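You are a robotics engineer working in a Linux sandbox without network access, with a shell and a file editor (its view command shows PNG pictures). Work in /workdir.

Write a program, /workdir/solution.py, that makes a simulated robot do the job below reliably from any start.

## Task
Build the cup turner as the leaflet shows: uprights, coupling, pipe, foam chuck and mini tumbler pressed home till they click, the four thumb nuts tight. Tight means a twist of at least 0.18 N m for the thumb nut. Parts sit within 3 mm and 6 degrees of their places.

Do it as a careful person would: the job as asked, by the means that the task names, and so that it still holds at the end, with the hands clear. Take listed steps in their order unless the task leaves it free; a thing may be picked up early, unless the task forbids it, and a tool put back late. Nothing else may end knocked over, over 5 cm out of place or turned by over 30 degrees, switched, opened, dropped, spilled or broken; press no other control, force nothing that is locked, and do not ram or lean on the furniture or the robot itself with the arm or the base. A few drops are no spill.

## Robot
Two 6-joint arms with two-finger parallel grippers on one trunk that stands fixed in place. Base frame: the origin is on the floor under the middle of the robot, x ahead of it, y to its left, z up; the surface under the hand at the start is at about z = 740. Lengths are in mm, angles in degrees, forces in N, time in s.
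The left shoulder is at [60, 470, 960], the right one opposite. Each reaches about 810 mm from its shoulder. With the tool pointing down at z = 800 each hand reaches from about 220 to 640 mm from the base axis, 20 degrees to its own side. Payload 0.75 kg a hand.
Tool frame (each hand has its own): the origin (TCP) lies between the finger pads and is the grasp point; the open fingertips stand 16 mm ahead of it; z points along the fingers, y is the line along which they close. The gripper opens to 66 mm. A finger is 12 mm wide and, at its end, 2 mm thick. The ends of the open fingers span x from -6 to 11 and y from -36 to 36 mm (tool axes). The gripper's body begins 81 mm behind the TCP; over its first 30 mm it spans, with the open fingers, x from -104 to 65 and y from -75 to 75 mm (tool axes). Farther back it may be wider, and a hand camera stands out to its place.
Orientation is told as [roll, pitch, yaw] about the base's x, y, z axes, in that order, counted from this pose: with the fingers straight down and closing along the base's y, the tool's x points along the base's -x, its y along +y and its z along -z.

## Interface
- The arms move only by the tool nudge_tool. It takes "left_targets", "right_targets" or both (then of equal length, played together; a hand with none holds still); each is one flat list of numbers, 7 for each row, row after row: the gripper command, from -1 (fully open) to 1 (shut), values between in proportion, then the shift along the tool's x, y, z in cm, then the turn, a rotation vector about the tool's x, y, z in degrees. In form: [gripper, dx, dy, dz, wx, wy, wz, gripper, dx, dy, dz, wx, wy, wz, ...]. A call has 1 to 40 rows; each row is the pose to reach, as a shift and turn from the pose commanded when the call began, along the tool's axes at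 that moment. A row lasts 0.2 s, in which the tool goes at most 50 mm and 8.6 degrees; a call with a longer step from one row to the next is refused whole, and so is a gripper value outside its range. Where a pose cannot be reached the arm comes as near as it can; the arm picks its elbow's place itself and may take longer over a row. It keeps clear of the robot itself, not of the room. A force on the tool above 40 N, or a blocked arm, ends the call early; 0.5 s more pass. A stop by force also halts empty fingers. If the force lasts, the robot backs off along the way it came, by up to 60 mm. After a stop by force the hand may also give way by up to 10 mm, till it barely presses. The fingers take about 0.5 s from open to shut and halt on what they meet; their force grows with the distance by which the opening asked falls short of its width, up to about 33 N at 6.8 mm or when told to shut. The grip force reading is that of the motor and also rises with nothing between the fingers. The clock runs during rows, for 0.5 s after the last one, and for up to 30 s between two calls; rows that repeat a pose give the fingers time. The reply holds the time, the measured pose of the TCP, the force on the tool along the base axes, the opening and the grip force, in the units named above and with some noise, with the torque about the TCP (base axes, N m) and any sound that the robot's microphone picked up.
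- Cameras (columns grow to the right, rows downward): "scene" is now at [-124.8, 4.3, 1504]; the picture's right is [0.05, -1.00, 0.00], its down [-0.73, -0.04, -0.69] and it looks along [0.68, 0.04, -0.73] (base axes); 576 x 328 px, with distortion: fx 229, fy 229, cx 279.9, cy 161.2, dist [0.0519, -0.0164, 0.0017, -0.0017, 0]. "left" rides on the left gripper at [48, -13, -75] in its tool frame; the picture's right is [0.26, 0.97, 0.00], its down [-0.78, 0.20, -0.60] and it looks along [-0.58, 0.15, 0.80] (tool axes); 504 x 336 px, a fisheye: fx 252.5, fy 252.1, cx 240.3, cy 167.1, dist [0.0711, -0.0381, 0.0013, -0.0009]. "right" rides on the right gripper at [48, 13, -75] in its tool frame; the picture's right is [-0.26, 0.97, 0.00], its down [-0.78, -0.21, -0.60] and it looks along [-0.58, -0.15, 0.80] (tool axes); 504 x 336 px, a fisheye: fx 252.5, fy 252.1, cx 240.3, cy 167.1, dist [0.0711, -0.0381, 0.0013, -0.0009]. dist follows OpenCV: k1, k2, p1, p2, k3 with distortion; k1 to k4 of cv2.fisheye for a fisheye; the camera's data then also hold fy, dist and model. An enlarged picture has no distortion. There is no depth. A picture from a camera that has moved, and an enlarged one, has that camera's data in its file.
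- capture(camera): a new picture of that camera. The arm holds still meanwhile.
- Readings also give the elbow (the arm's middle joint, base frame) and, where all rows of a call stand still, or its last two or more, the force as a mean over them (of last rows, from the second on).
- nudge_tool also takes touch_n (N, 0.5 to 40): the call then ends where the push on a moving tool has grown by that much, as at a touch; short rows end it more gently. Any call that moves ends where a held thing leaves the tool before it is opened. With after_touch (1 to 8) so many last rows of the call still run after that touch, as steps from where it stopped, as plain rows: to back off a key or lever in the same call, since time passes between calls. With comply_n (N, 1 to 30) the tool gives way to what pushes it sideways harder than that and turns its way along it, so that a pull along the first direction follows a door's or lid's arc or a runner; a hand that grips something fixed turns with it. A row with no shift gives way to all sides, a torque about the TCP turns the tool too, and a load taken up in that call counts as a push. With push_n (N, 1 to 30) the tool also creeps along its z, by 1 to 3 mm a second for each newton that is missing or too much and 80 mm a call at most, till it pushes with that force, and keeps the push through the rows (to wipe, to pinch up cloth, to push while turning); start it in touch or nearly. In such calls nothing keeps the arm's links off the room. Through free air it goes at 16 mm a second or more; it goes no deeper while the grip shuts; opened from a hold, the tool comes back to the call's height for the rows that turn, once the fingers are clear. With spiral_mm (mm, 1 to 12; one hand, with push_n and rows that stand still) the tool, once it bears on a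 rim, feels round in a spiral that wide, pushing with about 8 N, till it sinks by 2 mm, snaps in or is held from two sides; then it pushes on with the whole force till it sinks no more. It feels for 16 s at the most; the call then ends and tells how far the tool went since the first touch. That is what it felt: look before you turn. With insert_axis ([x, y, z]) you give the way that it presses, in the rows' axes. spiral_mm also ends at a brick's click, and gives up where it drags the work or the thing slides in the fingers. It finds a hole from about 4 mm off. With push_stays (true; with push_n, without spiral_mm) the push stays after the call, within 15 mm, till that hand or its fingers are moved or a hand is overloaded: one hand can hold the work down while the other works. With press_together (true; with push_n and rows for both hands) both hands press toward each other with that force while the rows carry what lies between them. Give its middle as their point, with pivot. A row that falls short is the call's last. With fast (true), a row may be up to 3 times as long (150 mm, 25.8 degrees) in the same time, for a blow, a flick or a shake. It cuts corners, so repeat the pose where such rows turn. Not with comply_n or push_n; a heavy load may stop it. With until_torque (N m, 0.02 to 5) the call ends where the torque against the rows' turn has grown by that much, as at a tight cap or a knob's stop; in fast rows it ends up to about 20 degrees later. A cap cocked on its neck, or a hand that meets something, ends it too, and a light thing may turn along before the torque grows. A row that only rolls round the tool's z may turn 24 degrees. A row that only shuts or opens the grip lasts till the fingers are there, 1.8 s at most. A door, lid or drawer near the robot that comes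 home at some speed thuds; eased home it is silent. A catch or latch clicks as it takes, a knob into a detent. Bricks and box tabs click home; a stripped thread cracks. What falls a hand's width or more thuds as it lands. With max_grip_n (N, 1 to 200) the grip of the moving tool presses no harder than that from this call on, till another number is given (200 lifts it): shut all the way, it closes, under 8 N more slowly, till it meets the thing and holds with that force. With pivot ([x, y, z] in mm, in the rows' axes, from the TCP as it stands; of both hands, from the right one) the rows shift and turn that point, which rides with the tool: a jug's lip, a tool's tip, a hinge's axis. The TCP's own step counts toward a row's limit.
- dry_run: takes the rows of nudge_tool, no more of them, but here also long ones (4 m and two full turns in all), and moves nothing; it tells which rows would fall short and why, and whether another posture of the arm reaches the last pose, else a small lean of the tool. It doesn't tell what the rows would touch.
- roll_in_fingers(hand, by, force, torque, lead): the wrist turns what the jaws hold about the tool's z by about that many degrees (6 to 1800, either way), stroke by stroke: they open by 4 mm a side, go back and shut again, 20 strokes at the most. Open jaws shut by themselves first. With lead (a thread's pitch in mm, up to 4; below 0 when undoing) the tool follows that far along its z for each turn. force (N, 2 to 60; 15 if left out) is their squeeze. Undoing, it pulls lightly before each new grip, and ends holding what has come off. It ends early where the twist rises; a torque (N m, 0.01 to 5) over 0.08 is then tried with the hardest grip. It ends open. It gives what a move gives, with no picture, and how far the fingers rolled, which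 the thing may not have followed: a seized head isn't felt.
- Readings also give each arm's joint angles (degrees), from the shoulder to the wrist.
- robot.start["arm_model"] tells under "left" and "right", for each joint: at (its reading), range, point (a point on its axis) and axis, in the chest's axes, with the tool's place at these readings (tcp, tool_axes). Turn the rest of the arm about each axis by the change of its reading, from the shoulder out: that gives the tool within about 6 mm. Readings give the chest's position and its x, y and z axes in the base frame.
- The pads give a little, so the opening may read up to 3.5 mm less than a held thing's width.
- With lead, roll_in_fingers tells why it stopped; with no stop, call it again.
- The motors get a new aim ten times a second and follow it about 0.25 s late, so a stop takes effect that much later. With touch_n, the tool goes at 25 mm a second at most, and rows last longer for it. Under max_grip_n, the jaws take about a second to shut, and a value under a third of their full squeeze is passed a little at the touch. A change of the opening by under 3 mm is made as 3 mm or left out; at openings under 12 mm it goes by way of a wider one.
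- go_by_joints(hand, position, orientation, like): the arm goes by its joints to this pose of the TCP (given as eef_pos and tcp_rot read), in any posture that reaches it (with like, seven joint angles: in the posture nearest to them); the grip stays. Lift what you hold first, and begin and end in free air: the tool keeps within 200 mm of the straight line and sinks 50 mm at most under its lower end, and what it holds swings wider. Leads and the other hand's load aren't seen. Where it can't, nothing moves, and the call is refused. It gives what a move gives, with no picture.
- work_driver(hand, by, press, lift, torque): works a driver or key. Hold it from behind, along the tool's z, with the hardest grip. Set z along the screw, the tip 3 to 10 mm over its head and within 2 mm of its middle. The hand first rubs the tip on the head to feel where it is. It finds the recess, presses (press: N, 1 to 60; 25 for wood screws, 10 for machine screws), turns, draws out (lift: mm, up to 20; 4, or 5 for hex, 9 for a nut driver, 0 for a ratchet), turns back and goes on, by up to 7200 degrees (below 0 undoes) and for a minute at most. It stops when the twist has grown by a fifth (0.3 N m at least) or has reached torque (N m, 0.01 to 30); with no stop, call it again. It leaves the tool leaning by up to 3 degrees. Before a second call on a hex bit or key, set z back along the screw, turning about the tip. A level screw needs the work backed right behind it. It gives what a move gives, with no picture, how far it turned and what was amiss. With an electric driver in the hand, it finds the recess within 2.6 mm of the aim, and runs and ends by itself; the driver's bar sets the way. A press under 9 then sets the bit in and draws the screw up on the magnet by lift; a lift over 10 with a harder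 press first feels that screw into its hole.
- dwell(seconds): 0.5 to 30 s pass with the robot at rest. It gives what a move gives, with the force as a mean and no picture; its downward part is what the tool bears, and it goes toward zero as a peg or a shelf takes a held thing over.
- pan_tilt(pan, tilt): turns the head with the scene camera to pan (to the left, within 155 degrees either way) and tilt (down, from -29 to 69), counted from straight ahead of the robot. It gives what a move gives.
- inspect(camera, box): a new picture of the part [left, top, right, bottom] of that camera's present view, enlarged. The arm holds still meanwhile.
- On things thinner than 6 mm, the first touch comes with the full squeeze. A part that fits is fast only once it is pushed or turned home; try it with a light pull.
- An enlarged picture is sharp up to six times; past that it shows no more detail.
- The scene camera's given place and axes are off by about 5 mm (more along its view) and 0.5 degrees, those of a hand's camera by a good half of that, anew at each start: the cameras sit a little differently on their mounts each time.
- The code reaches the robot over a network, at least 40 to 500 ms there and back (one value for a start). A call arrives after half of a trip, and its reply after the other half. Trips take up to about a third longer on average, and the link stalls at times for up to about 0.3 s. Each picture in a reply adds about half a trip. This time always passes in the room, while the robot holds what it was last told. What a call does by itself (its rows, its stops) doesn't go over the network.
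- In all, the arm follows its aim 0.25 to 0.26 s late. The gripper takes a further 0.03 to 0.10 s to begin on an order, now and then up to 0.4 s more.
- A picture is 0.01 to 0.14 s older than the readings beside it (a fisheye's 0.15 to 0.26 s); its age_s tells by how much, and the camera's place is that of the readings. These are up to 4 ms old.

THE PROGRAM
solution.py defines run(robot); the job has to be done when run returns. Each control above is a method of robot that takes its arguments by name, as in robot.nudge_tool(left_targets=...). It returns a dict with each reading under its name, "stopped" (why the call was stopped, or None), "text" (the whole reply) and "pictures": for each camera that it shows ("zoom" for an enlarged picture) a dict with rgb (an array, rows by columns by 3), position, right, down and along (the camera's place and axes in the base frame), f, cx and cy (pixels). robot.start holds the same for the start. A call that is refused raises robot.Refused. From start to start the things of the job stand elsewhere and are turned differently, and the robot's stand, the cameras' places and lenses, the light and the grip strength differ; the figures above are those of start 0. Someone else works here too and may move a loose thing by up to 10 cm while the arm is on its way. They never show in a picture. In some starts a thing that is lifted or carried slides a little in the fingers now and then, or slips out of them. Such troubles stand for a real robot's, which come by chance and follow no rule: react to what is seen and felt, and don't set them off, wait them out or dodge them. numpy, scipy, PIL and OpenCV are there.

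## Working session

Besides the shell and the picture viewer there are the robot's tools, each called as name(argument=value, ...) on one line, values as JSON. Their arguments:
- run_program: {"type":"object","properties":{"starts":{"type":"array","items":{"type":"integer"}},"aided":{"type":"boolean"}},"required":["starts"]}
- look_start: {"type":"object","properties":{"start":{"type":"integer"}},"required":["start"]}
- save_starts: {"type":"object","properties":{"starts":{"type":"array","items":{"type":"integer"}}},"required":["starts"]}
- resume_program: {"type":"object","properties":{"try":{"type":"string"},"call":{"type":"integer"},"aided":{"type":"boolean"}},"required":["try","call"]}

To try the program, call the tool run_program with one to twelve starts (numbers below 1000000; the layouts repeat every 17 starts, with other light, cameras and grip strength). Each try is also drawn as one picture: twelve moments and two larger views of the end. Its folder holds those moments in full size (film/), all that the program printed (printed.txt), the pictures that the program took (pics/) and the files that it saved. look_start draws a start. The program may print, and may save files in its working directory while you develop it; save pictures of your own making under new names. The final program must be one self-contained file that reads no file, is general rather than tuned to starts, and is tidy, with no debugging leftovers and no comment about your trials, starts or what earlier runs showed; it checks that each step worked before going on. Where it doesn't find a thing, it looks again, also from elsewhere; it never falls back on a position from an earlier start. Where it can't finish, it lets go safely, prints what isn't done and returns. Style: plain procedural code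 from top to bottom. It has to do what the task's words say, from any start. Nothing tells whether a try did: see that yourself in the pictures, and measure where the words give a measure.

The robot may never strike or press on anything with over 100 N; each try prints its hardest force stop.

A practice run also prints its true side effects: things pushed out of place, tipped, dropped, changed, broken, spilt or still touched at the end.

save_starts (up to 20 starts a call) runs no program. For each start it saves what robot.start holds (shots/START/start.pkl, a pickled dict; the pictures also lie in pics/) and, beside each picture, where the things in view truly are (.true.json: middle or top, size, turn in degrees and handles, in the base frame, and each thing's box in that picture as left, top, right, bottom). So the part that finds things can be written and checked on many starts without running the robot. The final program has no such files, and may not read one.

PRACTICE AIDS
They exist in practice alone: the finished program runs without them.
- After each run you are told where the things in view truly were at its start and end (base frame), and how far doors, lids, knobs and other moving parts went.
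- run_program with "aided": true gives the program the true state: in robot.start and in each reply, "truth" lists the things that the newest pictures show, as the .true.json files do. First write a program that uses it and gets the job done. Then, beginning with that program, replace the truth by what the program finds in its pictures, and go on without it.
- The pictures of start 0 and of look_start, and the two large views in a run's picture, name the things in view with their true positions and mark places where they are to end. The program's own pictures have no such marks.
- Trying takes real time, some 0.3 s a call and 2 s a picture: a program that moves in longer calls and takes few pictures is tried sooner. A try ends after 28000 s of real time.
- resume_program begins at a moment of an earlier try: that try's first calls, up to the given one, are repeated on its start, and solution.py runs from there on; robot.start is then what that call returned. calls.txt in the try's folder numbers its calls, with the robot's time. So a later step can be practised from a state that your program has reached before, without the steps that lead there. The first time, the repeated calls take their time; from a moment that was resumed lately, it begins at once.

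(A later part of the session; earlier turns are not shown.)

```bash
cd /workdir; cat src/b_solids.py src/d_vision.py
```

```text
# ---------------------------------------------------------------- solid models

CELL = 0.2
AXES = {"x": [1, 2, 0], "y": [2, 0, 1], "z": [0, 1, 2]}


def distance_field(outline):
    corner = outline.min(0) - 10
    size = np.ceil((outline.max(0) + 10 - corner) / CELL).astype(int)
    inside = np.zeros(size[::-1], np.uint8)
    cv2.fillPoly(inside, [np.round((outline - corner) / CELL * 16).astype(np.int32)], 1, shift=4)
    field = cv2.distanceTransform(1 - inside, cv2.DIST_L2, 5) - cv2.distanceTransform(inside, cv2.DIST_L2, 5)
    return corner, (field + inside) * CELL


def prism(axis, outline, low, high, cut=False):
    """An outline drawn across an axis (y-z for x, z-x for y, x-y for z), reaching from low to high along it."""
    outline = np.array(outline, float)
    rings = np.stack([np.c_[outline, np.full(len(outline), float(h))] for h in (low, high)])
    return dict(order=AXES[axis], centre=None, span=(low, high), field=distance_field(outline), rings=rings, cut=cut)


def lathe(axis, profile, centre=(0, 0), ripple=0.0):
    """A body of revolution; its profile lists (place along the axis, radius). A ripple gives it six lobes."""
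    profile, count = np.array(profile, float), 96 if ripple else 48
    ring = arc((0, 0), 1, 0, 360 - 360 / count, count) * (1 + ripple * np.cos(12 * np.pi * np.arange(count) / count))[:, None]
    rings = np.stack([np.c_[centre + r * ring, np.full(count, h)] for h, r in profile])
    outline = np.r_[profile, profile[::-1] * [1, -1]]
    return dict(order=AXES[axis], centre=np.array(centre, float), ripple=ripple, field=distance_field(outline), rings=rings, cut=False)


def wedge(near, far):
    """A convex body between two matching rings of corners."""
    rings = np.array([near, far], float)
    return dict(order=AXES["z"], planes=ConvexHull(rings.reshape(-1, 3)).equations, rings=rings, cut=False)


def box(x, y, z, cut=False):
    return prism("z", [(x[0], y[0]), (x[1], y[0]), (x[1], y[1]), (x[0], y[1])], *z, cut)


def rod(axis, radius, low, high, centre=(0, 0), cut=False):
    return prism(axis, arc(centre, radius, 0, 352.5, 48), low, high, cut)


def arc(centre, radius, first, last, count=17):
    a = np.radians(np.linspace(first, last, count))
    return np.c_[np.cos(a), np.sin(a)] * radius + centre


def rounded(half_x, half_y, radius):
    signs = [(1, 1), (-1, 1), (-1, -1), (1, -1)]
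    return np.vstack([arc(np.multiply(s, (half_x - radius, half_y - radius)), radius, 90 * k, 90 * k + 90, 7)
                      for k, s in enumerate(signs)])


def piece_distance(piece, points):
    if "planes" in piece:
        return (points @ piece["planes"][:, :3].T + piece["planes"][:, 3]).max(-1)
    a, b, c = (points[..., k] for k in piece["order"])
    if piece["centre"] is not None:
        lobes = 1 + piece["ripple"] * np.cos(6 * np.arctan2(b, a)) if piece["ripple"] else 1
        a, b = c, np.hypot(a - piece["centre"][0], b - piece["centre"][1]) / lobes
    corner, field = piece["field"]
    a, b = (a - corner[0]) / CELL, (b - corner[1]) / CELL
    i, j = np.clip(a, 0, field.shape[1] - 1), np.clip(b, 0, field.shape[0] - 1)
    d = field[(j + 0.5).astype(int), (i + 0.5).astype(int)] + CELL * np.hypot(a - i, b - j)
    if piece["centre"] is not None:
        return d
    beyond = np.maximum(piece["span"][0] - c, c - piece["span"][1])
    return np.where(np.minimum(d, beyond) > 0, np.hypot(d, beyond), np.maximum(d, beyond))


def distance(model, points):
    """Signed distance of points, given in the model's frame, from its surface."""
    total = np.full(points.shape[:-1], 1e3)
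    for piece in model["pieces"]:
        d = piece_distance(piece, points)
        total = np.maximum(total, -d) if piece["cut"] else np.minimum(total, d)
    return total


def piece_edges(piece, step):
    """Points along the edges of a piece's mesh: place, direction and the normals of the two faces that meet there."""
    ring = piece["rings"][..., np.argsort(piece["order"])]
    onward = np.roll(ring, -1, 1)
    faces = unit(np.cross(onward[1:] - ring[:-1], ring[1:] - onward[:-1]))
    cap = unit(np.cross(ring[0], onward[0]).sum(0)) * np.ones_like(ring[:1])
    capped = np.r_[cap, -faces, -cap]
    lines = [(ring, onward, capped[:-1], capped[1:]), (ring[:-1], ring[1:], faces, np.roll(faces, 1, 1))]
    first, last, left, right = (np.concatenate([line[k].reshape(-1, 3) for line in lines]) for k in range(4))
    length = norm(last - first)
    ends = np.cumsum(length)
    places = np.arange(step / 2, ends[-1], step)
    k = np.searchsorted(ends, places)
    points = last[k] + (first - last)[k] * ((ends[k] - places) / length[k])[:, None]
    return points, unit(last - first)[k], left[k], right[k]


def with_bounds(model, points):
    low, high = points.min(0), points.max(0)
    return dict(model, low=low, high=high, middle=(low + high) / 2, radius=norm(high - low) / 2,
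                corners=np.array(list(itertools.product(*zip(low, high)))))


def solid(pieces, step=1.0, shown=lambda points: True):
    """A model made of pieces that are added or cut away in turn; shown picks the edges that pictures show well."""
    for piece in pieces:
        if piece["cut"]:
            beyond = (piece["rings"] + [[-0.5 * Z], [0.5 * Z]])[..., np.argsort(piece["order"])]
            mouths = np.median(distance(dict(pieces=pieces[:1]), beyond), 1) > 0
            piece["span"] = piece["span"] + mouths * np.array([-30, 30])
    edges = [piece_edges(piece, step) for piece in pieces]
    points, along, left, right = (np.concatenate(column) for column in zip(*edges))
    circle = arc((0, 0), 0.7, 11.25, 348.75, 16)
    around = points[:, None] + circle[:, :1] * left[:, None] + circle[:, 1:] * np.cross(along, left)[:, None]
    filled = (distance(dict(pieces=pieces), around) < 0).mean(1)
    sharp = (left * right).sum(1) < 0.85
    square = (left * right).sum(1) < 0.3
    cut = np.concatenate([np.full(len(e[0]), piece["cut"]) for e, piece in zip(edges, pieces)])
    real = (filled > 0.05) & (filled < 0.95) & ~(square & (np.abs(filled - 0.5) < 0.1)) & (sharp | ~cut)
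    k = real & shown(points)
    return with_bounds(dict(pieces=pieces, points=points[k], along=along[k], left=left[k], right=right[k], sharp=sharp[k],
                            length=np.full(k.sum(), step), hull=points[real][ConvexHull(points[real]).vertices]), points[real])


def group(members):
    """One model for several (model, pose) that move together."""
    model = dict(members=members)
    for key in ("points", "hull"):
        model[key] = np.concatenate([apply(T, m[key]) for m, T in members])
    for key in ("along", "left", "right"):
        model[key] = np.concatenate([m[key] @ T[:3, :3].T for m, T in members])
    for key in ("sharp", "length"):
        model[key] = np.concatenate([m[key] for m, _ in members])
    return with_bounds(model, model["hull"])


def hidden_by(model, place, points, eye, fringe=-0.3):
    """Which points a model at a place hides from the eye; a fringe widens it."""
    if "members" in model:
        return np.any([hidden_by(m, place @ T, points, eye, fringe) for m, T in model["members"]], 0)
    points, eye = apply(inverse(place), points), apply(inverse(place), eye)
    way = eye - points
    way[np.abs(way) < 1e-6] = 1e-6
    a, b = (model["low"] - 1 - points) / way, (model["high"] + 1 - points) / way
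    enter = np.maximum(np.minimum(a, b).max(1), 0.8 / norm(way))
    leave = np.minimum(np.maximum(a, b).min(1), 1)
    hidden = leave > enter
    if hidden.any():
        shares = enter[hidden, None] + (leave - enter)[hidden, None] * np.linspace(0, 1, 30) ** 1.5
        samples = points[hidden, None] + shares[..., None] * way[hidden, None]
        hidden[hidden] = distance(model, samples).min(1) < fringe
    return hidden


# ---------------------------------------------------------------- fitting models to pictures

def camera_pose(picture):
    axes = np.array([picture["right"], picture["down"], picture["along"]], float).T
    return pose(Rotation.from_matrix(axes).as_matrix(), picture["position"])


def prepare(picture, camera):
    """A view: an enlarged picture with its slopes and thinned edges. The soft rims of shadows are played down."""
    smooth = cv2.GaussianBlur(picture["rgb"].astype(np.float32), (0, 0), 1.1)
    level = smooth - 0.8 * cv2.GaussianBlur(smooth, (0, 0), 3.0)
    scale = 1 / (8 * np.sqrt(120 * (cv2.blur(cv2.blur(smooth.mean(2), (21, 21)), (21, 21)) + 20)))[..., None]
    gx, gy = cv2.Sobel(level, -1, 1, 0) * scale, cv2.Sobel(level, -1, 0, 1) * scale
    xx, xy, yy = (cv2.GaussianBlur((a * b).sum(2), (0, 0), 0.7) for a, b in ((gx, gx), (gx, gy), (gy, gy)))
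    strength = np.sqrt(np.hypot(xx - yy, 2 * xy))
    grain = max(float(np.median(np.sqrt(xx + yy))), 0.0015)
    twice = np.arctan2(2 * xy, xx - yy)
    u, v = np.meshgrid(np.arange(level.shape[1], dtype=np.float32), np.arange(level.shape[0], dtype=np.float32))
    du, dv = np.cos(twice / 2), np.sin(twice / 2)
    ridge = np.all([strength >= cv2.remap(strength, u + s * du, v + s * dv, cv2.INTER_LINEAR) for s in SIDES], 0)
    weight = ridge * strength ** 2 / (strength ** 2 + (3 * grain) ** 2)
    return dict(rgb=smooth, f=picture["f"], centre=np.array([picture["cx"], picture["cy"]]), camera=camera,
                size=np.array(level.shape[1::-1]), slopes=(gx, gy), grain=grain, blurred={}, covers=(),
                edges=np.dstack([weight * np.cos(twice), weight * np.sin(twice)]).astype(np.float32))


def project(view, points):
    local = apply(inverse(view["camera"]), points)
    return local[..., :2] / np.maximum(local[..., 2:], 1) * view["f"] + view["centre"]


def in_picture(view, pixels):
    return np.all((pixels > 3) & (pixels < view["size"] - 4), -1)


def sample(image, pixels):
    pixels = pixels.astype(np.float32)
    return cv2.remap(image, pixels[..., 0], pixels[..., 1], cv2.INTER_LINEAR, borderMode=cv2.BORDER_REPLICATE)


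def visible_edges(view, model, T, limit=800):
    """Indices of the model's edge points that show when it has pose T; the view's covers are (model, pose, fringe)."""
    eye = view["camera"][:3, 3]
    way = apply(inverse(T), eye) - model["points"]
    outline = (way * model["left"]).sum(1) * (way * model["right"]).sum(1) < 0
    k = np.flatnonzero(model["sharp"] | outline)
    k = k[in_picture(view, project(view, apply(T, model["points"][k])))]
    k = k[np.linspace(0, len(k) - 1, min(len(k), limit)).astype(int)]
    for cover, place, fringe in [*view["covers"], (model, T, -0.3)]:
        k = k[~hidden_by(cover, place, apply(T, model["points"][k]), eye, fringe)]
    return k


def edge_normals(view, model, T, k):
    """Edge points, their pixels, the edges' normals there and the share of the picture's edges that each stands for."""
    points = apply(T, model["points"][k])
    pixels = project(view, points)
    along = project(view, points + model["along"][k] @ T[:3, :3].T) - pixels
    length = norm(along) * model["length"][k]
    return points, pixels, unit(along)[:, ::-1] * [1, -1], length / length.sum()


def nearest_edges(view, pixels, normals, spread):
    """For each pixel, how far along its normal the likeliest edge of the picture lies, and how clear that is."""
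    steps = np.arange(-np.ceil(2.5 * spread) - 1, np.ceil(2.5 * spread) + 1.1)
    line = pixels[:, None] + steps[:, None] * normals[:, None]
    gx, gy = (sum(sample(g, line + side * normals[:, None, ::-1] * [1, -1]) for side in (-2, 0, 2)) / 3 for g in view["slopes"])
    nx, ny = normals.T[:, :, None, None].astype(np.float32)
    across, lengthwise = norm(gx * nx + gy * ny), norm(gx * ny - gy * nx)
    before, here, after = across[:, :-2], across[:, 1:-1], across[:, 2:]
    place = steps[1:-1] + np.clip(0.5 * (before - after) / np.minimum(before + after - 2 * here, -1e-9), -0.5, 0.5)
    strength = np.maximum(here - 2 * lengthwise[:, 1:-1], 0) * (here >= before) * (here > after)
    appeal = np.sqrt(strength) * np.exp(-0.5 * (place / spread) ** 2)
    best = np.arange(len(pixels)), appeal.argmax(1)
    return place[best], strength[best] ** 2 / (strength[best] ** 2 + (2.5 * view["grain"]) ** 2)


def pixel_rates(view, points, normals, pivot):
    """How far edge points move along their normals in the picture for each component of a step."""
    local = apply(inverse(view["camera"]), points)
    depth = local[:, 2:]
    rate = np.c_[normals, -(normals * local[:, :2]).sum(1, keepdims=True) / depth] * view["f"] / depth
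    rate = rate @ view["camera"][:3, :3].T
    return np.c_[rate, np.radians(np.cross(points - pivot, rate))]


def doubt_of(shifts, turns, axes=np.eye(4)):
    """The covariance of a step, from its spreads along and about a frame's axes."""
    R = np.kron(np.eye(2), axes[:3, :3])
    return R @ np.diag(np.r_[np.ones(3) * shifts, np.ones(3) * turns] ** 2) @ R.T


def edge_evidence(view, model, T, k, spread):
    """For the edge points k: their rates, their gaps to the picture's edges, how clear those are, and their shares."""
    points, pixels, normals, share = edge_normals(view, model, T, k)
    return pixel_rates(view, points, normals, apply(T, model["middle"])), *nearest_edges(view, pixels, normals, spread), share


def refine(views, model, guess, doubt, start=None, spreads=(5, 3, 2, 1.3, 1, 1)):
    """Fits the model's edges in one view or more. doubt is the covariance of a step from the guess, about the model's middle."""
    T = guess if start is None else start
    prior = np.linalg.inv(doubt)
    for n, spread in enumerate(spreads):
        if n % 3 == 0:
            shown = [(view, k) for view in views for k in [visible_edges(view, model, T)] if len(k) >= 12]
        if not shown:
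            return dict(pose=guess, score=0.0, doubt=doubt, surprise=0.0)
        rates, gap, clarity, share = (np.concatenate(column) for column in zip(*[edge_evidence(view, model, T, k, spread) for view, k in shown]))
        so_far, step = step_between(guess, T, model["middle"]), np.zeros(6)
        for _ in range(3):
            weight = 60 * share * clarity / (1 + ((gap - rates @ step) / (0.6 * spread)) ** 2) ** 2 / (0.6 * spread) ** 2
            evidence = rates.T @ (rates * weight[:, None])
            step = np.linalg.solve(evidence + prior, rates.T @ (weight * gap) - prior @ so_far)
        T = moved(T, apply(T, model["middle"]), step)
    agreement = clarity * np.exp(-0.5 * ((gap - rates @ step) / 0.9) ** 2)
    return dict(pose=T, score=float(share @ agreement) / len(shown), doubt=np.linalg.inv(evidence + prior),
                surprise=float((so_far + step) @ prior @ (so_far + step)))


def best_shifts(view, model, T, reach, count=2, blur=2.0):
    """Scores and poses near T, shifted across the line of sight by up to reach mm, at which the edges agree best."""
    k = visible_edges(view, model, T, 220)
    if len(k) < 12:
        return []
    _, pixels, normals, share = edge_normals(view, model, T, k)
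    if blur not in view["blurred"]:
        view["blurred"][blur] = cv2.GaussianBlur(view["edges"], (0, 0), blur)[::2, ::2] * blur * 2.5
    per_mm = view["f"] / apply(inverse(view["camera"]) @ T, model["middle"])[2]
    half = int(np.clip(reach * per_mm / 2, 1, 70)) + 1
    field = np.pad(view["blurred"][blur], ((half, half), (half, half), (0, 0)))
    windows = np.lib.stride_tricks.sliding_window_view(field, (2 * half + 1, 2 * half + 1), (0, 1))
    u, v = np.round(pixels / 2).astype(int).T
    twice = np.c_[normals[:, 0] ** 2 - normals[:, 1] ** 2, 2 * normals[:, 0] * normals[:, 1]]
    score = np.tensordot((twice * share[:, None]).astype(np.float32), windows[v, u], 2)
    rows, columns = np.nonzero(score >= cv2.dilate(score, np.ones((5, 5), np.uint8)))
    best = np.argsort(-score[rows, columns])[:count]
    return [(score[row, column], shift(view["camera"][:3, :2] @ [column - half, row - half] * 2 / per_mm) @ T)
            for row, column in zip(rows[best], columns[best])]
```

```bash
cd /workdir; cat src/f_paths.py src/g_look.py
```

```text
# ---------------------------------------------------------------- keeping clear

def gripper_balls():
    """Balls that fill the gripper: x, y, z, radius, and how far y follows the opening."""
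    balls = []
    for back, s, k in itertools.product((1.3, 4, 8, 13, 19, 26, 34, 44, 56, 70), SIDES, (-1, 0, 1)):
        radius = 1.2 + 0.16 * back
        balls.append((FINGER_X + k * (3.7 + 0.2 * back), s * (0.1 + 0.1 * back + radius), FINGER_TIP - back, radius, s / 2))
    balls += [(x, y, -86, 16, 0) for x in (-9, 15) for y in np.linspace(-63, 63, 7)]
    balls += [(x, y, z, 18, 0) for x in (-97, -72, -47) for y in (-11, 11) for z in (-101, -123)]
    balls += [(50, y, -80, 18, 0) for y in (-13, 13)] + [(-8, 0, -115, 38, 0), (0, 0, -160, 40, 0), (0, 0, -200, 42, 0)]
    return np.array(balls)


GRIPPER = gripper_balls()
TRUNK_FRONT, TRUNK_TOP = 143.0, 883.0


def spread_points(points, count):
    """Some of the points, as far apart as can be."""
    chosen, gaps = [], norm(points - points.mean(0)) + 1e3
    for _ in range(count):
        chosen.append(points[gaps.argmax()])
        gaps = np.minimum(gaps, norm(points - chosen[-1]))
    return np.array(chosen)


SKINS = {kind: spread_points(np.r_[model["points"], model["hull"]], 70) for kind, model in MODELS.items()}


def gripper_points(opening):
    return GRIPPER[:, :3] + np.outer(GRIPPER[:, 4], Y) * opening


def arm_balls(hand, q, opening, held=None):
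    """Centres and radii of balls for the gripper, the forearm and what is held, for rows of joint angles."""
    T, elbow, wrist = arm_poses(hand, q)
    load = apply(held["in hand"], SKINS[held["kind"]]) if held else np.zeros((0, 3))
    forearm = wrist[:, None] + np.linspace(0.15, 1, 7)[:, None] * (elbow - wrist)[:, None]
    return (np.concatenate([apply(T, gripper_points(opening)), forearm, apply(T, load)], 1),
            np.r_[GRIPPER[:, 3], np.full(7, 40), np.zeros(len(load))])


def standing_things(*but):
    """The things whose places are known and that no hand holds."""
    left_out = [*but, *(arm["held"] for arm in arms.values())]
    return [thing for thing in world["things"] if thing["pose"] is not None and not any(thing is other for other in left_out)]


def middle_of(thing):
    return apply(thing["pose"], MODELS[thing["kind"]]["middle"])


def gaps(centres, radii, things, horizon=25, room=True):
    """How far each ball is from the things and, with room, from the table, the wall and the robot's trunk, up to a horizon."""
    radii = np.broadcast_to(radii, centres.shape[:-1])
    x, y, z = np.moveaxis(centres, -1, 0)
    trunk = np.hypot(np.maximum(x - TRUNK_FRONT, 0), np.maximum(z - TRUNK_TOP, 0))
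    gap = np.minimum(np.min([z - world["table"], world["wall"] - y, trunk], 0) - radii + 1e3 * (not room), horizon)
    for thing in things:
        model = MODELS[thing["kind"]]
        local = apply(inverse(thing["pose"]), centres)
        near = (np.abs(local - model["middle"]) - (model["high"] - model["middle"])).max(-1) < radii + horizon
        if near.any():
            gap[near] = np.minimum(gap[near], distance(model, local[near]) - radii[near])
    return gap


def other(hand):
    return HANDS[hand == "left"]


def arm_gaps(hand, q, opening, things, held=None, horizon=25, beside=None):
    """The gaps of an arm's balls, for rows of joint angles. beside is the other arm's posture, if not its present one."""
    centres, radii = arm_balls(hand, q, opening, held)
    posture, load = joints(other(hand)) if beside is None else beside, arms[other(hand)]["held"]
    if load:
        things = things + [dict(load, pose=arm_poses(other(hand), posture)[0] @ load["in hand"])]
    gap = gaps(centres, radii, things, horizon)
    (others,), their_radii = arm_balls(other(hand), posture[None], arms[other(hand)]["opening"])
    for centre, radius in zip(others[their_radii > 6], their_radii[their_radii > 6]):
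        if norm(centres[:, 0] - centre).min() < 620:
            gap = np.minimum(gap, norm(centres - centre) - radii - radius)
    return gap


def raised(hand, q, height):
    """Joint angles like q, with the tool at some height at least, and drawn in as far as that needs."""
    T, _, wrist = arm_poses(hand, q)
    lift = max(height - T[2, 3], 0) * Z
    arm = wrist + lift - SHOULDERS[hand]
    surplus = max(norm(arm[:2]) - np.sqrt(max(595 ** 2 - arm[2] ** 2, 0)), 0)
    return np.clip(joints_for(hand, shift(lift - surplus * unit(arm * [1, 1, 0])) @ T), JOINT_LOW, JOINT_HIGH)


def through(corners):
    legs = [np.linspace(a, b, int(np.abs((b - a) * [1, 1, 1, 0.4, 0.4, 0.25]).max() / 1.2) + 2)[1:] for a, b in itertools.pairwise(corners)]
    return np.vstack([corners[0], *legs])


def travel(hand, target, margin=18):
    """Goes to a pose by the shortest of some routes that keeps clear of everything."""
    arm, here, there = arms[hand], joints(hand), joints_for(hand, target)
    routes = [[here, there]]
    for height in np.arange(min(tool_pose(hand)[2, 3], target[2, 3]) + 35, 1130, 45):
        up, down = raised(hand, here, height), raised(hand, there, height)
        routes += [[here, up, there], [here, down, there], [here, up, down, there]]
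    paths = sorted((through(route) for route in routes), key=lambda path: len(paced(hand, path, 230)))
    best = (-np.inf, None)
    for path in paths:
        gap = arm_gaps(hand, path, arm["opening"], standing_things(), arm["held"], margin + 5)
        covered = np.r_[0, np.cumsum(norm(np.diff(arm_poses(hand, path)[0][:, :3, 3], axis=0)))][:, None]
        wanted = np.minimum(gap[0].min() + 0.2 * covered, gap[-1].min() + 0.2 * (covered[-1] - covered))
        best = max(best, ((gap - np.minimum(wanted, margin)).min(), path), key=lambda entry: entry[0])
        if best[0] > -0.5:
            break
    if best[0] < -0.6 * margin:
        raise Setback("no clear way was found")
    follow(hand, best[1], 230)


def park(hand):
    """Draws a hand back to where it hides nothing; with a load it stays low and over the table."""
    x, z = (world["front"] + 60, 980) if arms[hand]["held"] else (220, 1100)
    target = pose(DOWN, [x, 0.85 * SHOULDERS[hand][1], z])
    if norm(tool_pose(hand)[:3, 3] - target[:3, 3]) > 40:
        travel(hand, target)


def leaning_tools(leans=(0, 15, 30, 45), rolls=range(0, 360, 30)):
    """Orientations of a tool that points down or leans to any side."""
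    tilts = [spin([np.cos(a), np.sin(a), 0], lean) for lean in leans for a in np.radians(range(0, 360, 45) if lean else [0])]
    return pose(np.array([tilt @ spin(Z, roll) @ DOWN for tilt in tilts for roll in rolls]))


def viewpoints(hand, point, away, margin=35):
    """Clear tool poses, and their joint angles, from which the hand's camera sees a point above its fingers."""
    eye = arms[hand]["mount"]
    T = shift(point) @ leaning_tools() @ shift(-apply(eye, away * unit(np.array([0, -0.22, 1]))))
    q = joints_for(hand, T)
    keep = joint_room(q) > 4
    T, q = T[keep], q[keep]
    keep = arm_gaps(hand, q, arms[hand]["opening"], standing_things(), arms[hand]["held"], margin + 1).min(1, initial=99) > margin
    return T[keep], q[keep]


# ---------------------------------------------------------------- finding things

# Colours against the table's: log red / green, log blue / green and log brightness, as middle and spread.
WOOD, PLAIN = ((0.28, -0.23, -0.2), (0.13, 0.13, 0.5)), (0.11, 0.06)
COLOURS = {
    "leaflet": ((*PLAIN, 0.3), (0.06, 0.06, 0.15)), "base": ((0.2, -0.14, 0.1), (0.08, 0.11, 0.3)),
    "left tray": ((0.09, 0.1, -0.55), (0.05, 0.05, 0.22)), "right tray": ((0.09, 0.1, -0.55), (0.05, 0.05, 0.22)),
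    "motor upright": WOOD, "pipe upright": WOOD, "motor clamp": WOOD, "pipe clamp": WOOD,
    "cord peg": ((0.33, 0.03, -0.75), (0.14, 0.09, 0.35)), "drip pan": ((-0.26, 0.55, -0.4), (0.17, 0.2, 0.5)),
    "motor": ((0.09, 0.01, -0.4), (0.05, 0.06, 0.45)), "washer": ((*PLAIN, 0.1), (0.05, 0.05, 0.3)),
    "thumb nut": ((0.85, 0.08, -0.4), (0.33, 0.16, 0.5)), "coupling": ((0.33, -0.35, -0.55), (0.13, 0.22, 0.4)),
    "pipe": ((*PLAIN, 0.2), (0.05, 0.05, 0.25)), "foam chuck": ((-0.22, -0.68, -0.3), (0.17, 0.25, 0.5)),
    "tumbler": ((0.5, 0.31, -0.1), (0.26, 0.16, 0.45)), "table": ((0, 0, -0.1), (0.05, 0.06, 0.4)),
}


NO_FIT = dict(score=0.0, surprise=0.0)


def shades(rgb):
    level = np.log(rgb + 8)
    return np.stack([level[..., 0] - level[..., 1], level[..., 2] - level[..., 1], level.mean(-1)], -1)


def likeness(view, kind):
    """How much each pixel has the colour of a kind of thing."""
    middle, spread = COLOURS[kind]
    return np.exp(-0.5 * norm((shades(view["rgb"]) - world["table shade"][view["name"]] - middle) / spread) ** 3 / 1.7).astype(np.float32)


def snap(camera, points):
    """A view of the part of a camera's picture that holds the points."""
    lens = world["lenses"][camera]
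    eye = world["scene"] if camera == "scene" else tool_pose(camera) @ arms[camera]["mount"]
    local = apply(inverse(eye), points)
    angle = np.radians(np.minimum(angle_between(local, Z), 60))[:, None]
    pixels = unit(local[:, :2]) * lens["f"] * (np.tan(angle) if camera == "scene" else angle * (1 + 0.05 * angle ** 2))
    size = np.array(lens["rgb"].shape[1::-1])
    low, high = (np.clip(corner + [lens["cx"], lens["cy"]], 0, size) for corner in (pixels.min(0), pixels.max(0)))
    shape = size / size[1] if camera == "scene" else np.ones(2)
    half = shape * np.clip(((high - low) / shape).max() / 2 + 3, size[1] / 11, size[1] / 2)
    centre = np.clip((low + high) / 2, half, size - half)
    reply = listen(world["robot"].inspect(camera=camera, box=[int(v) for v in np.r_[centre - half, centre + half]]))
    return dict(prepare(reply["pictures"]["zoom"], eye), name=camera)


def around(point, radius):
    return point + radius * np.r_[np.eye(3), -np.eye(3)]


def outline_of(model, T, slack):
    return np.vstack([around(point, slack) for point in apply(T, model["corners"])])


def aimed_at(view, *targets):
    """The view with what may stand between the camera and its targets: the grippers and the other things."""
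    covers = []
    for hand in HANDS:
        if hand == view["name"] or in_view(view, PALM, tool_pose(hand)) or in_view(view, FINGERS[0], tool_pose(hand)):
            covers += [(fingers(arms[hand]["opening"]), tool_pose(hand), 0.8)] + [(PALM, tool_pose(hand), 3)] * (hand != view["name"])
    for thing in world["things"]:
        if thing["pose"] is not None and not any(thing is target for target in targets) and in_view(view, MODELS[thing["kind"]], thing["pose"]):
            covers.append((MODELS[thing["kind"]], thing["pose"], -0.9))
    return dict(view, covers=covers)


def in_view(view, model, T):
    pixels = project(view, apply(T, model["corners"]))
    return np.all(pixels.max(0) > 0) and np.all(pixels.min(0) < view["size"])


def shade_around(view, thing):
    """The table's shades in a ring round a thing."""
    ring = apply(thing["pose"], np.c_[arc((0, 0), 1, 0, 357, 120) * (MODELS[thing["kind"]]["high"][:2] * 1.2 + 30), np.zeros(120)])
    for model, place, _ in aimed_at(view)["covers"]:
        ring = ring[~hidden_by(model, place, ring, view["camera"][:3, 3], 2)]
    pixels = project(view, ring)
    column, row = pixels[in_picture(view, pixels)].astype(int).T
    return shades(view["rgb"][row, column])


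def silhouette(view, model, T):
    mask = np.zeros(view["size"][::-1], np.uint8)
    pixels = np.clip(project(view, apply(T, model["hull"])), -3000, 3000)
    return cv2.fillConvexPoly(mask, cv2.convexHull(np.round(pixels).astype(np.int32)), 1)


def fit_near(views, model, T, doubt):
    """The best fit of a model that is within its doubt of pose T."""
    reach, middle, starts = 2.5 * np.sqrt(np.linalg.eigvalsh(doubt[:3, :3])[-1]), apply(T, model["middle"]), [T]
    for view in views:
        steps = np.random.default_rng(0).multivariate_normal(np.zeros(6), doubt, 12)
        sight = middle - view["camera"][:3, 3]
        steps[:, :3] = np.outer(steps[:, :3] @ unit(sight), unit(sight))
        change = (np.radians(norm(steps[:, 3:])) + norm(steps[:, :3]) / norm(sight)).mean() * model["radius"] * view["f"] / norm(sight)
        tries = [T, *moved(T, middle, np.stack([steps, -steps])[:, :int(change / 1.5)].reshape(-1, 6))] if change > 3 else [T]
        hits = [hit for guess in tries for hit in best_shifts(view, model, guess, reach, blur=2.5)]
        starts += [start for _, start in sorted(hits, key=lambda hit: -hit[0])[:4 // len(views)]]
    best = max((refine(views, model, T, doubt, start) for start in starts), key=merit)
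    return max(best, refine(views, model, T, doubt, best["pose"], (6, 5, 4, 3, 2, 1.3, 1, 1)), key=merit)


def merit(fit):
    return fit["score"] - 0.004 * fit["surprise"] + 0.4 * fit.get("overlap", 0)


def mounted():
    return [thing for thing in world["things"] if "on base" in thing]


def model_of(thing):
    """A thing's model; that of the base takes in all that is on it."""
    if thing["kind"] != "base":
        return MODELS[thing["kind"]]
    return group([(MODELS["base"], np.eye(4))] + [(MODELS[part["kind"]], part["on base"]) for part in mounted()])


def put(thing, T):
    """Notes where a thing is, or with None that this is not known."""
    thing["pose"] = T
    for part in mounted() if thing["kind"] == "base" else []:
        part["pose"] = None if T is None else T @ part["on base"]


def rest_orientations(kind, step, rests):
    """The ways a kind of thing can lie, at headings some degrees apart."""
    found = []
    for up in rests:
        turns = SYMMETRY.get(kind, 1) if up[:2] == (0, 0) else 1
        headings = np.arange(-30, 31, step) if kind == "leaflet" else np.arange(0, 360 / turns, step) if turns < ROUND else [0]
        found += [turn(Z, a) @ aligning(np.array(up, float), Z) for a in headings]
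    return found


def let_down(kind, T, way):
    """Pose T, slid along a way till the thing lies on top of the build, or on the base, a tray or the table."""
    model = MODELS[kind]
    supports = [thing for thing in standing_things() if kind not in ("base", "leaflet", *TRAYS)]
    foot = np.r_[apply(T, model["middle"])[:2], apply(T, model["hull"])[:, 2].min()]
    offsets = np.outer(world["table"] + np.arange(150, -0.1, -0.5) - foot[2], way / way[2])
    build = [thing for thing in supports if "on base" in thing]
    met = offsets[gaps(foot + offsets, 0, build, 2, False) < 0]
    if len(met) and gaps(apply(T, SKINS[kind]) + met[0] + 1.5 * Z, 0, build, 2, False).min() > 0:
        return shift(met[0]) @ T
    grounds = [thing for thing in supports if thing["kind"] in ("base", *TRAYS)]
    touching = gaps(apply(T, SKINS[kind]) + offsets[-61:, None], 0, grounds, 2, False).min(1) < 0.1
    return shift(offsets[touching.argmax() - 61 if touching.any() else -1]) @ T


def with_colour(fit, view, model, tint):
    """A fit, also judged by how well its outline parts the tinted pixels from the rest."""
    inside = silhouette(view, model, fit["pose"])
    rim = cv2.dilate(inside, np.ones((2 * int(0.1 * np.sqrt(inside.sum())) + 3,) * 2)) - inside
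    within, without = ((tint * mask).sum() / (mask.sum() + 1) for mask in (inside, rim))
    return dict(fit, score=fit["score"] * min(1, 0.5 + 1.5 * within), overlap=within - without)


def search(view, thing, spot, reach, *fits):
    """The best fit of a thing lying in any way near a spot, or of the fits given. The best is also tried end for end."""
    kind, model, view, tint = thing["kind"], model_of(thing), aimed_at(view, thing), unexplained(view, thing)
    per_mm = view["f"] / apply(inverse(view["camera"]), spot)[2]
    tinted = dict(view, edges=view["edges"] * cv2.dilate(tint, np.ones((7, 7)))[..., None], blurred={}, covers=())
    step, blur = np.clip(600 / model["radius"], 5, 15), max(2, round(0.035 * model["radius"] * per_mm))
    hits, fits = [], [with_colour(fit, view, model, tint) for fit in fits]
    for R in rest_orientations(kind, step, RESTS[kind]):
        T = let_down(kind, shift(spot) @ R @ shift(-MODELS[kind]["middle"]), unit(spot - view["camera"][:3, 3]))
        hits += best_shifts(tinted, model, T, reach, 1, blur)
    tilt = np.clip(400 / model["radius"] - 2, 0.3, 12)
    starts = [T for _, T in sorted(hits, key=lambda hit: -hit[0])[:12]]
    for _ in range(2):
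        for T in starts:
            T = let_down(kind, T, unit(apply(T, MODELS[kind]["middle"]) - view["camera"][:3, 3]))
            fit = refine([view], model, T, doubt_of((8, 8, 3), (tilt, tilt, step)), None, (7, 5, 4, 3, 2, 1.5, 1, 1))
            fits.append(with_colour(fit, view, model, tint))
        starts = [turn(Z, 180, apply(fit["pose"], MODELS[kind]["middle"])) @ fit["pose"] for fit in sorted(fits, key=merit)[-1:]]
    return max(fits, key=merit, default=NO_FIT)


def unexplained(view, thing):
    """Which pixels have a thing's colour and belong to nothing else of a like colour."""
    tint = likeness(view, thing["kind"])
    for known in standing_things(thing):
        (ours, our_spread), (theirs, their_spread) = COLOURS[thing["kind"]], COLOURS[known["kind"]]
        alike = norm(np.subtract(ours, theirs) / np.add(our_spread, their_spread)) < 1.5
        if known["kind"] not in TRAYS and (alike or "on base" not in known):
            mask = cv2.dilate(silhouette(view, MODELS[known["kind"]], known["pose"]), np.ones((3, 3)))
            tint[mask > 0] *= 0.5 if known["kind"] == "base" and thing["kind"] not in TRAYS else 0
    return tint


def table_views():
    return [snap("scene", np.array([(x, y + s * 270, world["table"]) for x in (world["front"] + 20, world["front"] + 560) for s in SIDES])) for y in (440, 0, -440)]


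def colour_spots(views, thing):
    """Places on the table where a thing's colour gathers, the likeliest first."""
    model, cell = MODELS[thing["kind"]], 3.0
    grid = np.stack(np.meshgrid(np.arange(world["front"], 1150 if thing["kind"] == "leaflet" else world["front"] + 520, cell), np.arange(-1300, 0, cell) + world["wall"],
                                [world["table"] + (model["middle"][2] if len(RESTS[thing["kind"]]) == 1 else 15)], indexing="ij"), -1)[:, :, 0]
    tint = np.zeros(grid.shape[:2], np.float32)
    for view in views:
        pixels = project(view, grid)
        tint = np.maximum(tint, sample(unexplained(view, thing), pixels) * in_picture(view, pixels))
    width = 0.4 * model["radius"] / cell
    tint = cv2.GaussianBlur(tint, (0, 0), width) - 0.7 * cv2.GaussianBlur(tint, (0, 0), 3 * width)
    peaks = (tint >= cv2.dilate(tint, np.ones((2 * int(width) + 7,) * 2))) & (tint > 0.25 * tint.max())
    return grid[peaks][np.argsort(-tint[peaks])]


def misses_near(thing, point):
    """How often a thing was not there when a hand came for it near a point."""
    return sum(norm((point - miss)[:2]) < 25 for miss in thing["misses"])


def best_find(thing, views):
    """The best fit of a thing at the spots of some views that have its colour."""
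    radius, best = MODELS[thing["kind"]]["radius"], NO_FIT
    for spot in colour_spots(views, thing)[:6]:
        fit = search(snap(views[0]["name"], around(spot, radius + 30)), thing, spot, 0.4 * radius + 15)
        if fit["score"]:
            fit["surprise"] += 40 * (misses_near(thing, apply(fit["pose"], MODELS[thing["kind"]]["middle"])) // 2)
        best = max(best, fit, key=merit)
        if merit(best) > 0.7:
            break
    return best


def hand_views(point):
    """Views from the free hands: of a point, and then of the rest of the table."""
    for place in [point, *([world["front"] + 170, y, world["table"]] for y in (130, -130, 400, -400))]:
        hand = HANDS[int(place[1] < 0)]
        T, q = viewpoints(hand, place, 330, 50)
        if len(T) and not arms[hand]["held"]:
            travel(hand, T[np.argmin(angle_between((T @ arms[hand]["mount"])[:, :3, 2], -Z) + np.abs(q - joints(hand)).max(1) / 10)], 40)
            yield snap(hand, around(place, 300))
            park(hand)


def find(thing, views, also=()):
    """Looks over the whole table for a thing; as long as it is in doubt, also in further views."""
    last = thing["pose"]
    put(thing, None)
    best = best_find(thing, views)
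    for view in also if merit(best) < 0.5 else ():
        best = max(best, best_find(thing, [view]), key=merit)
        if merit(best) > 0.55:
            break
    if best["score"] < 0.3:
        put(thing, last)
        raise Lost(f"the {thing['kind']} was not found", thing)
    put(thing, best["pose"])
    thing.update(doubt=best["doubt"] + doubt_of((3, 3, 2), 1), sure=False, lost=False)
```

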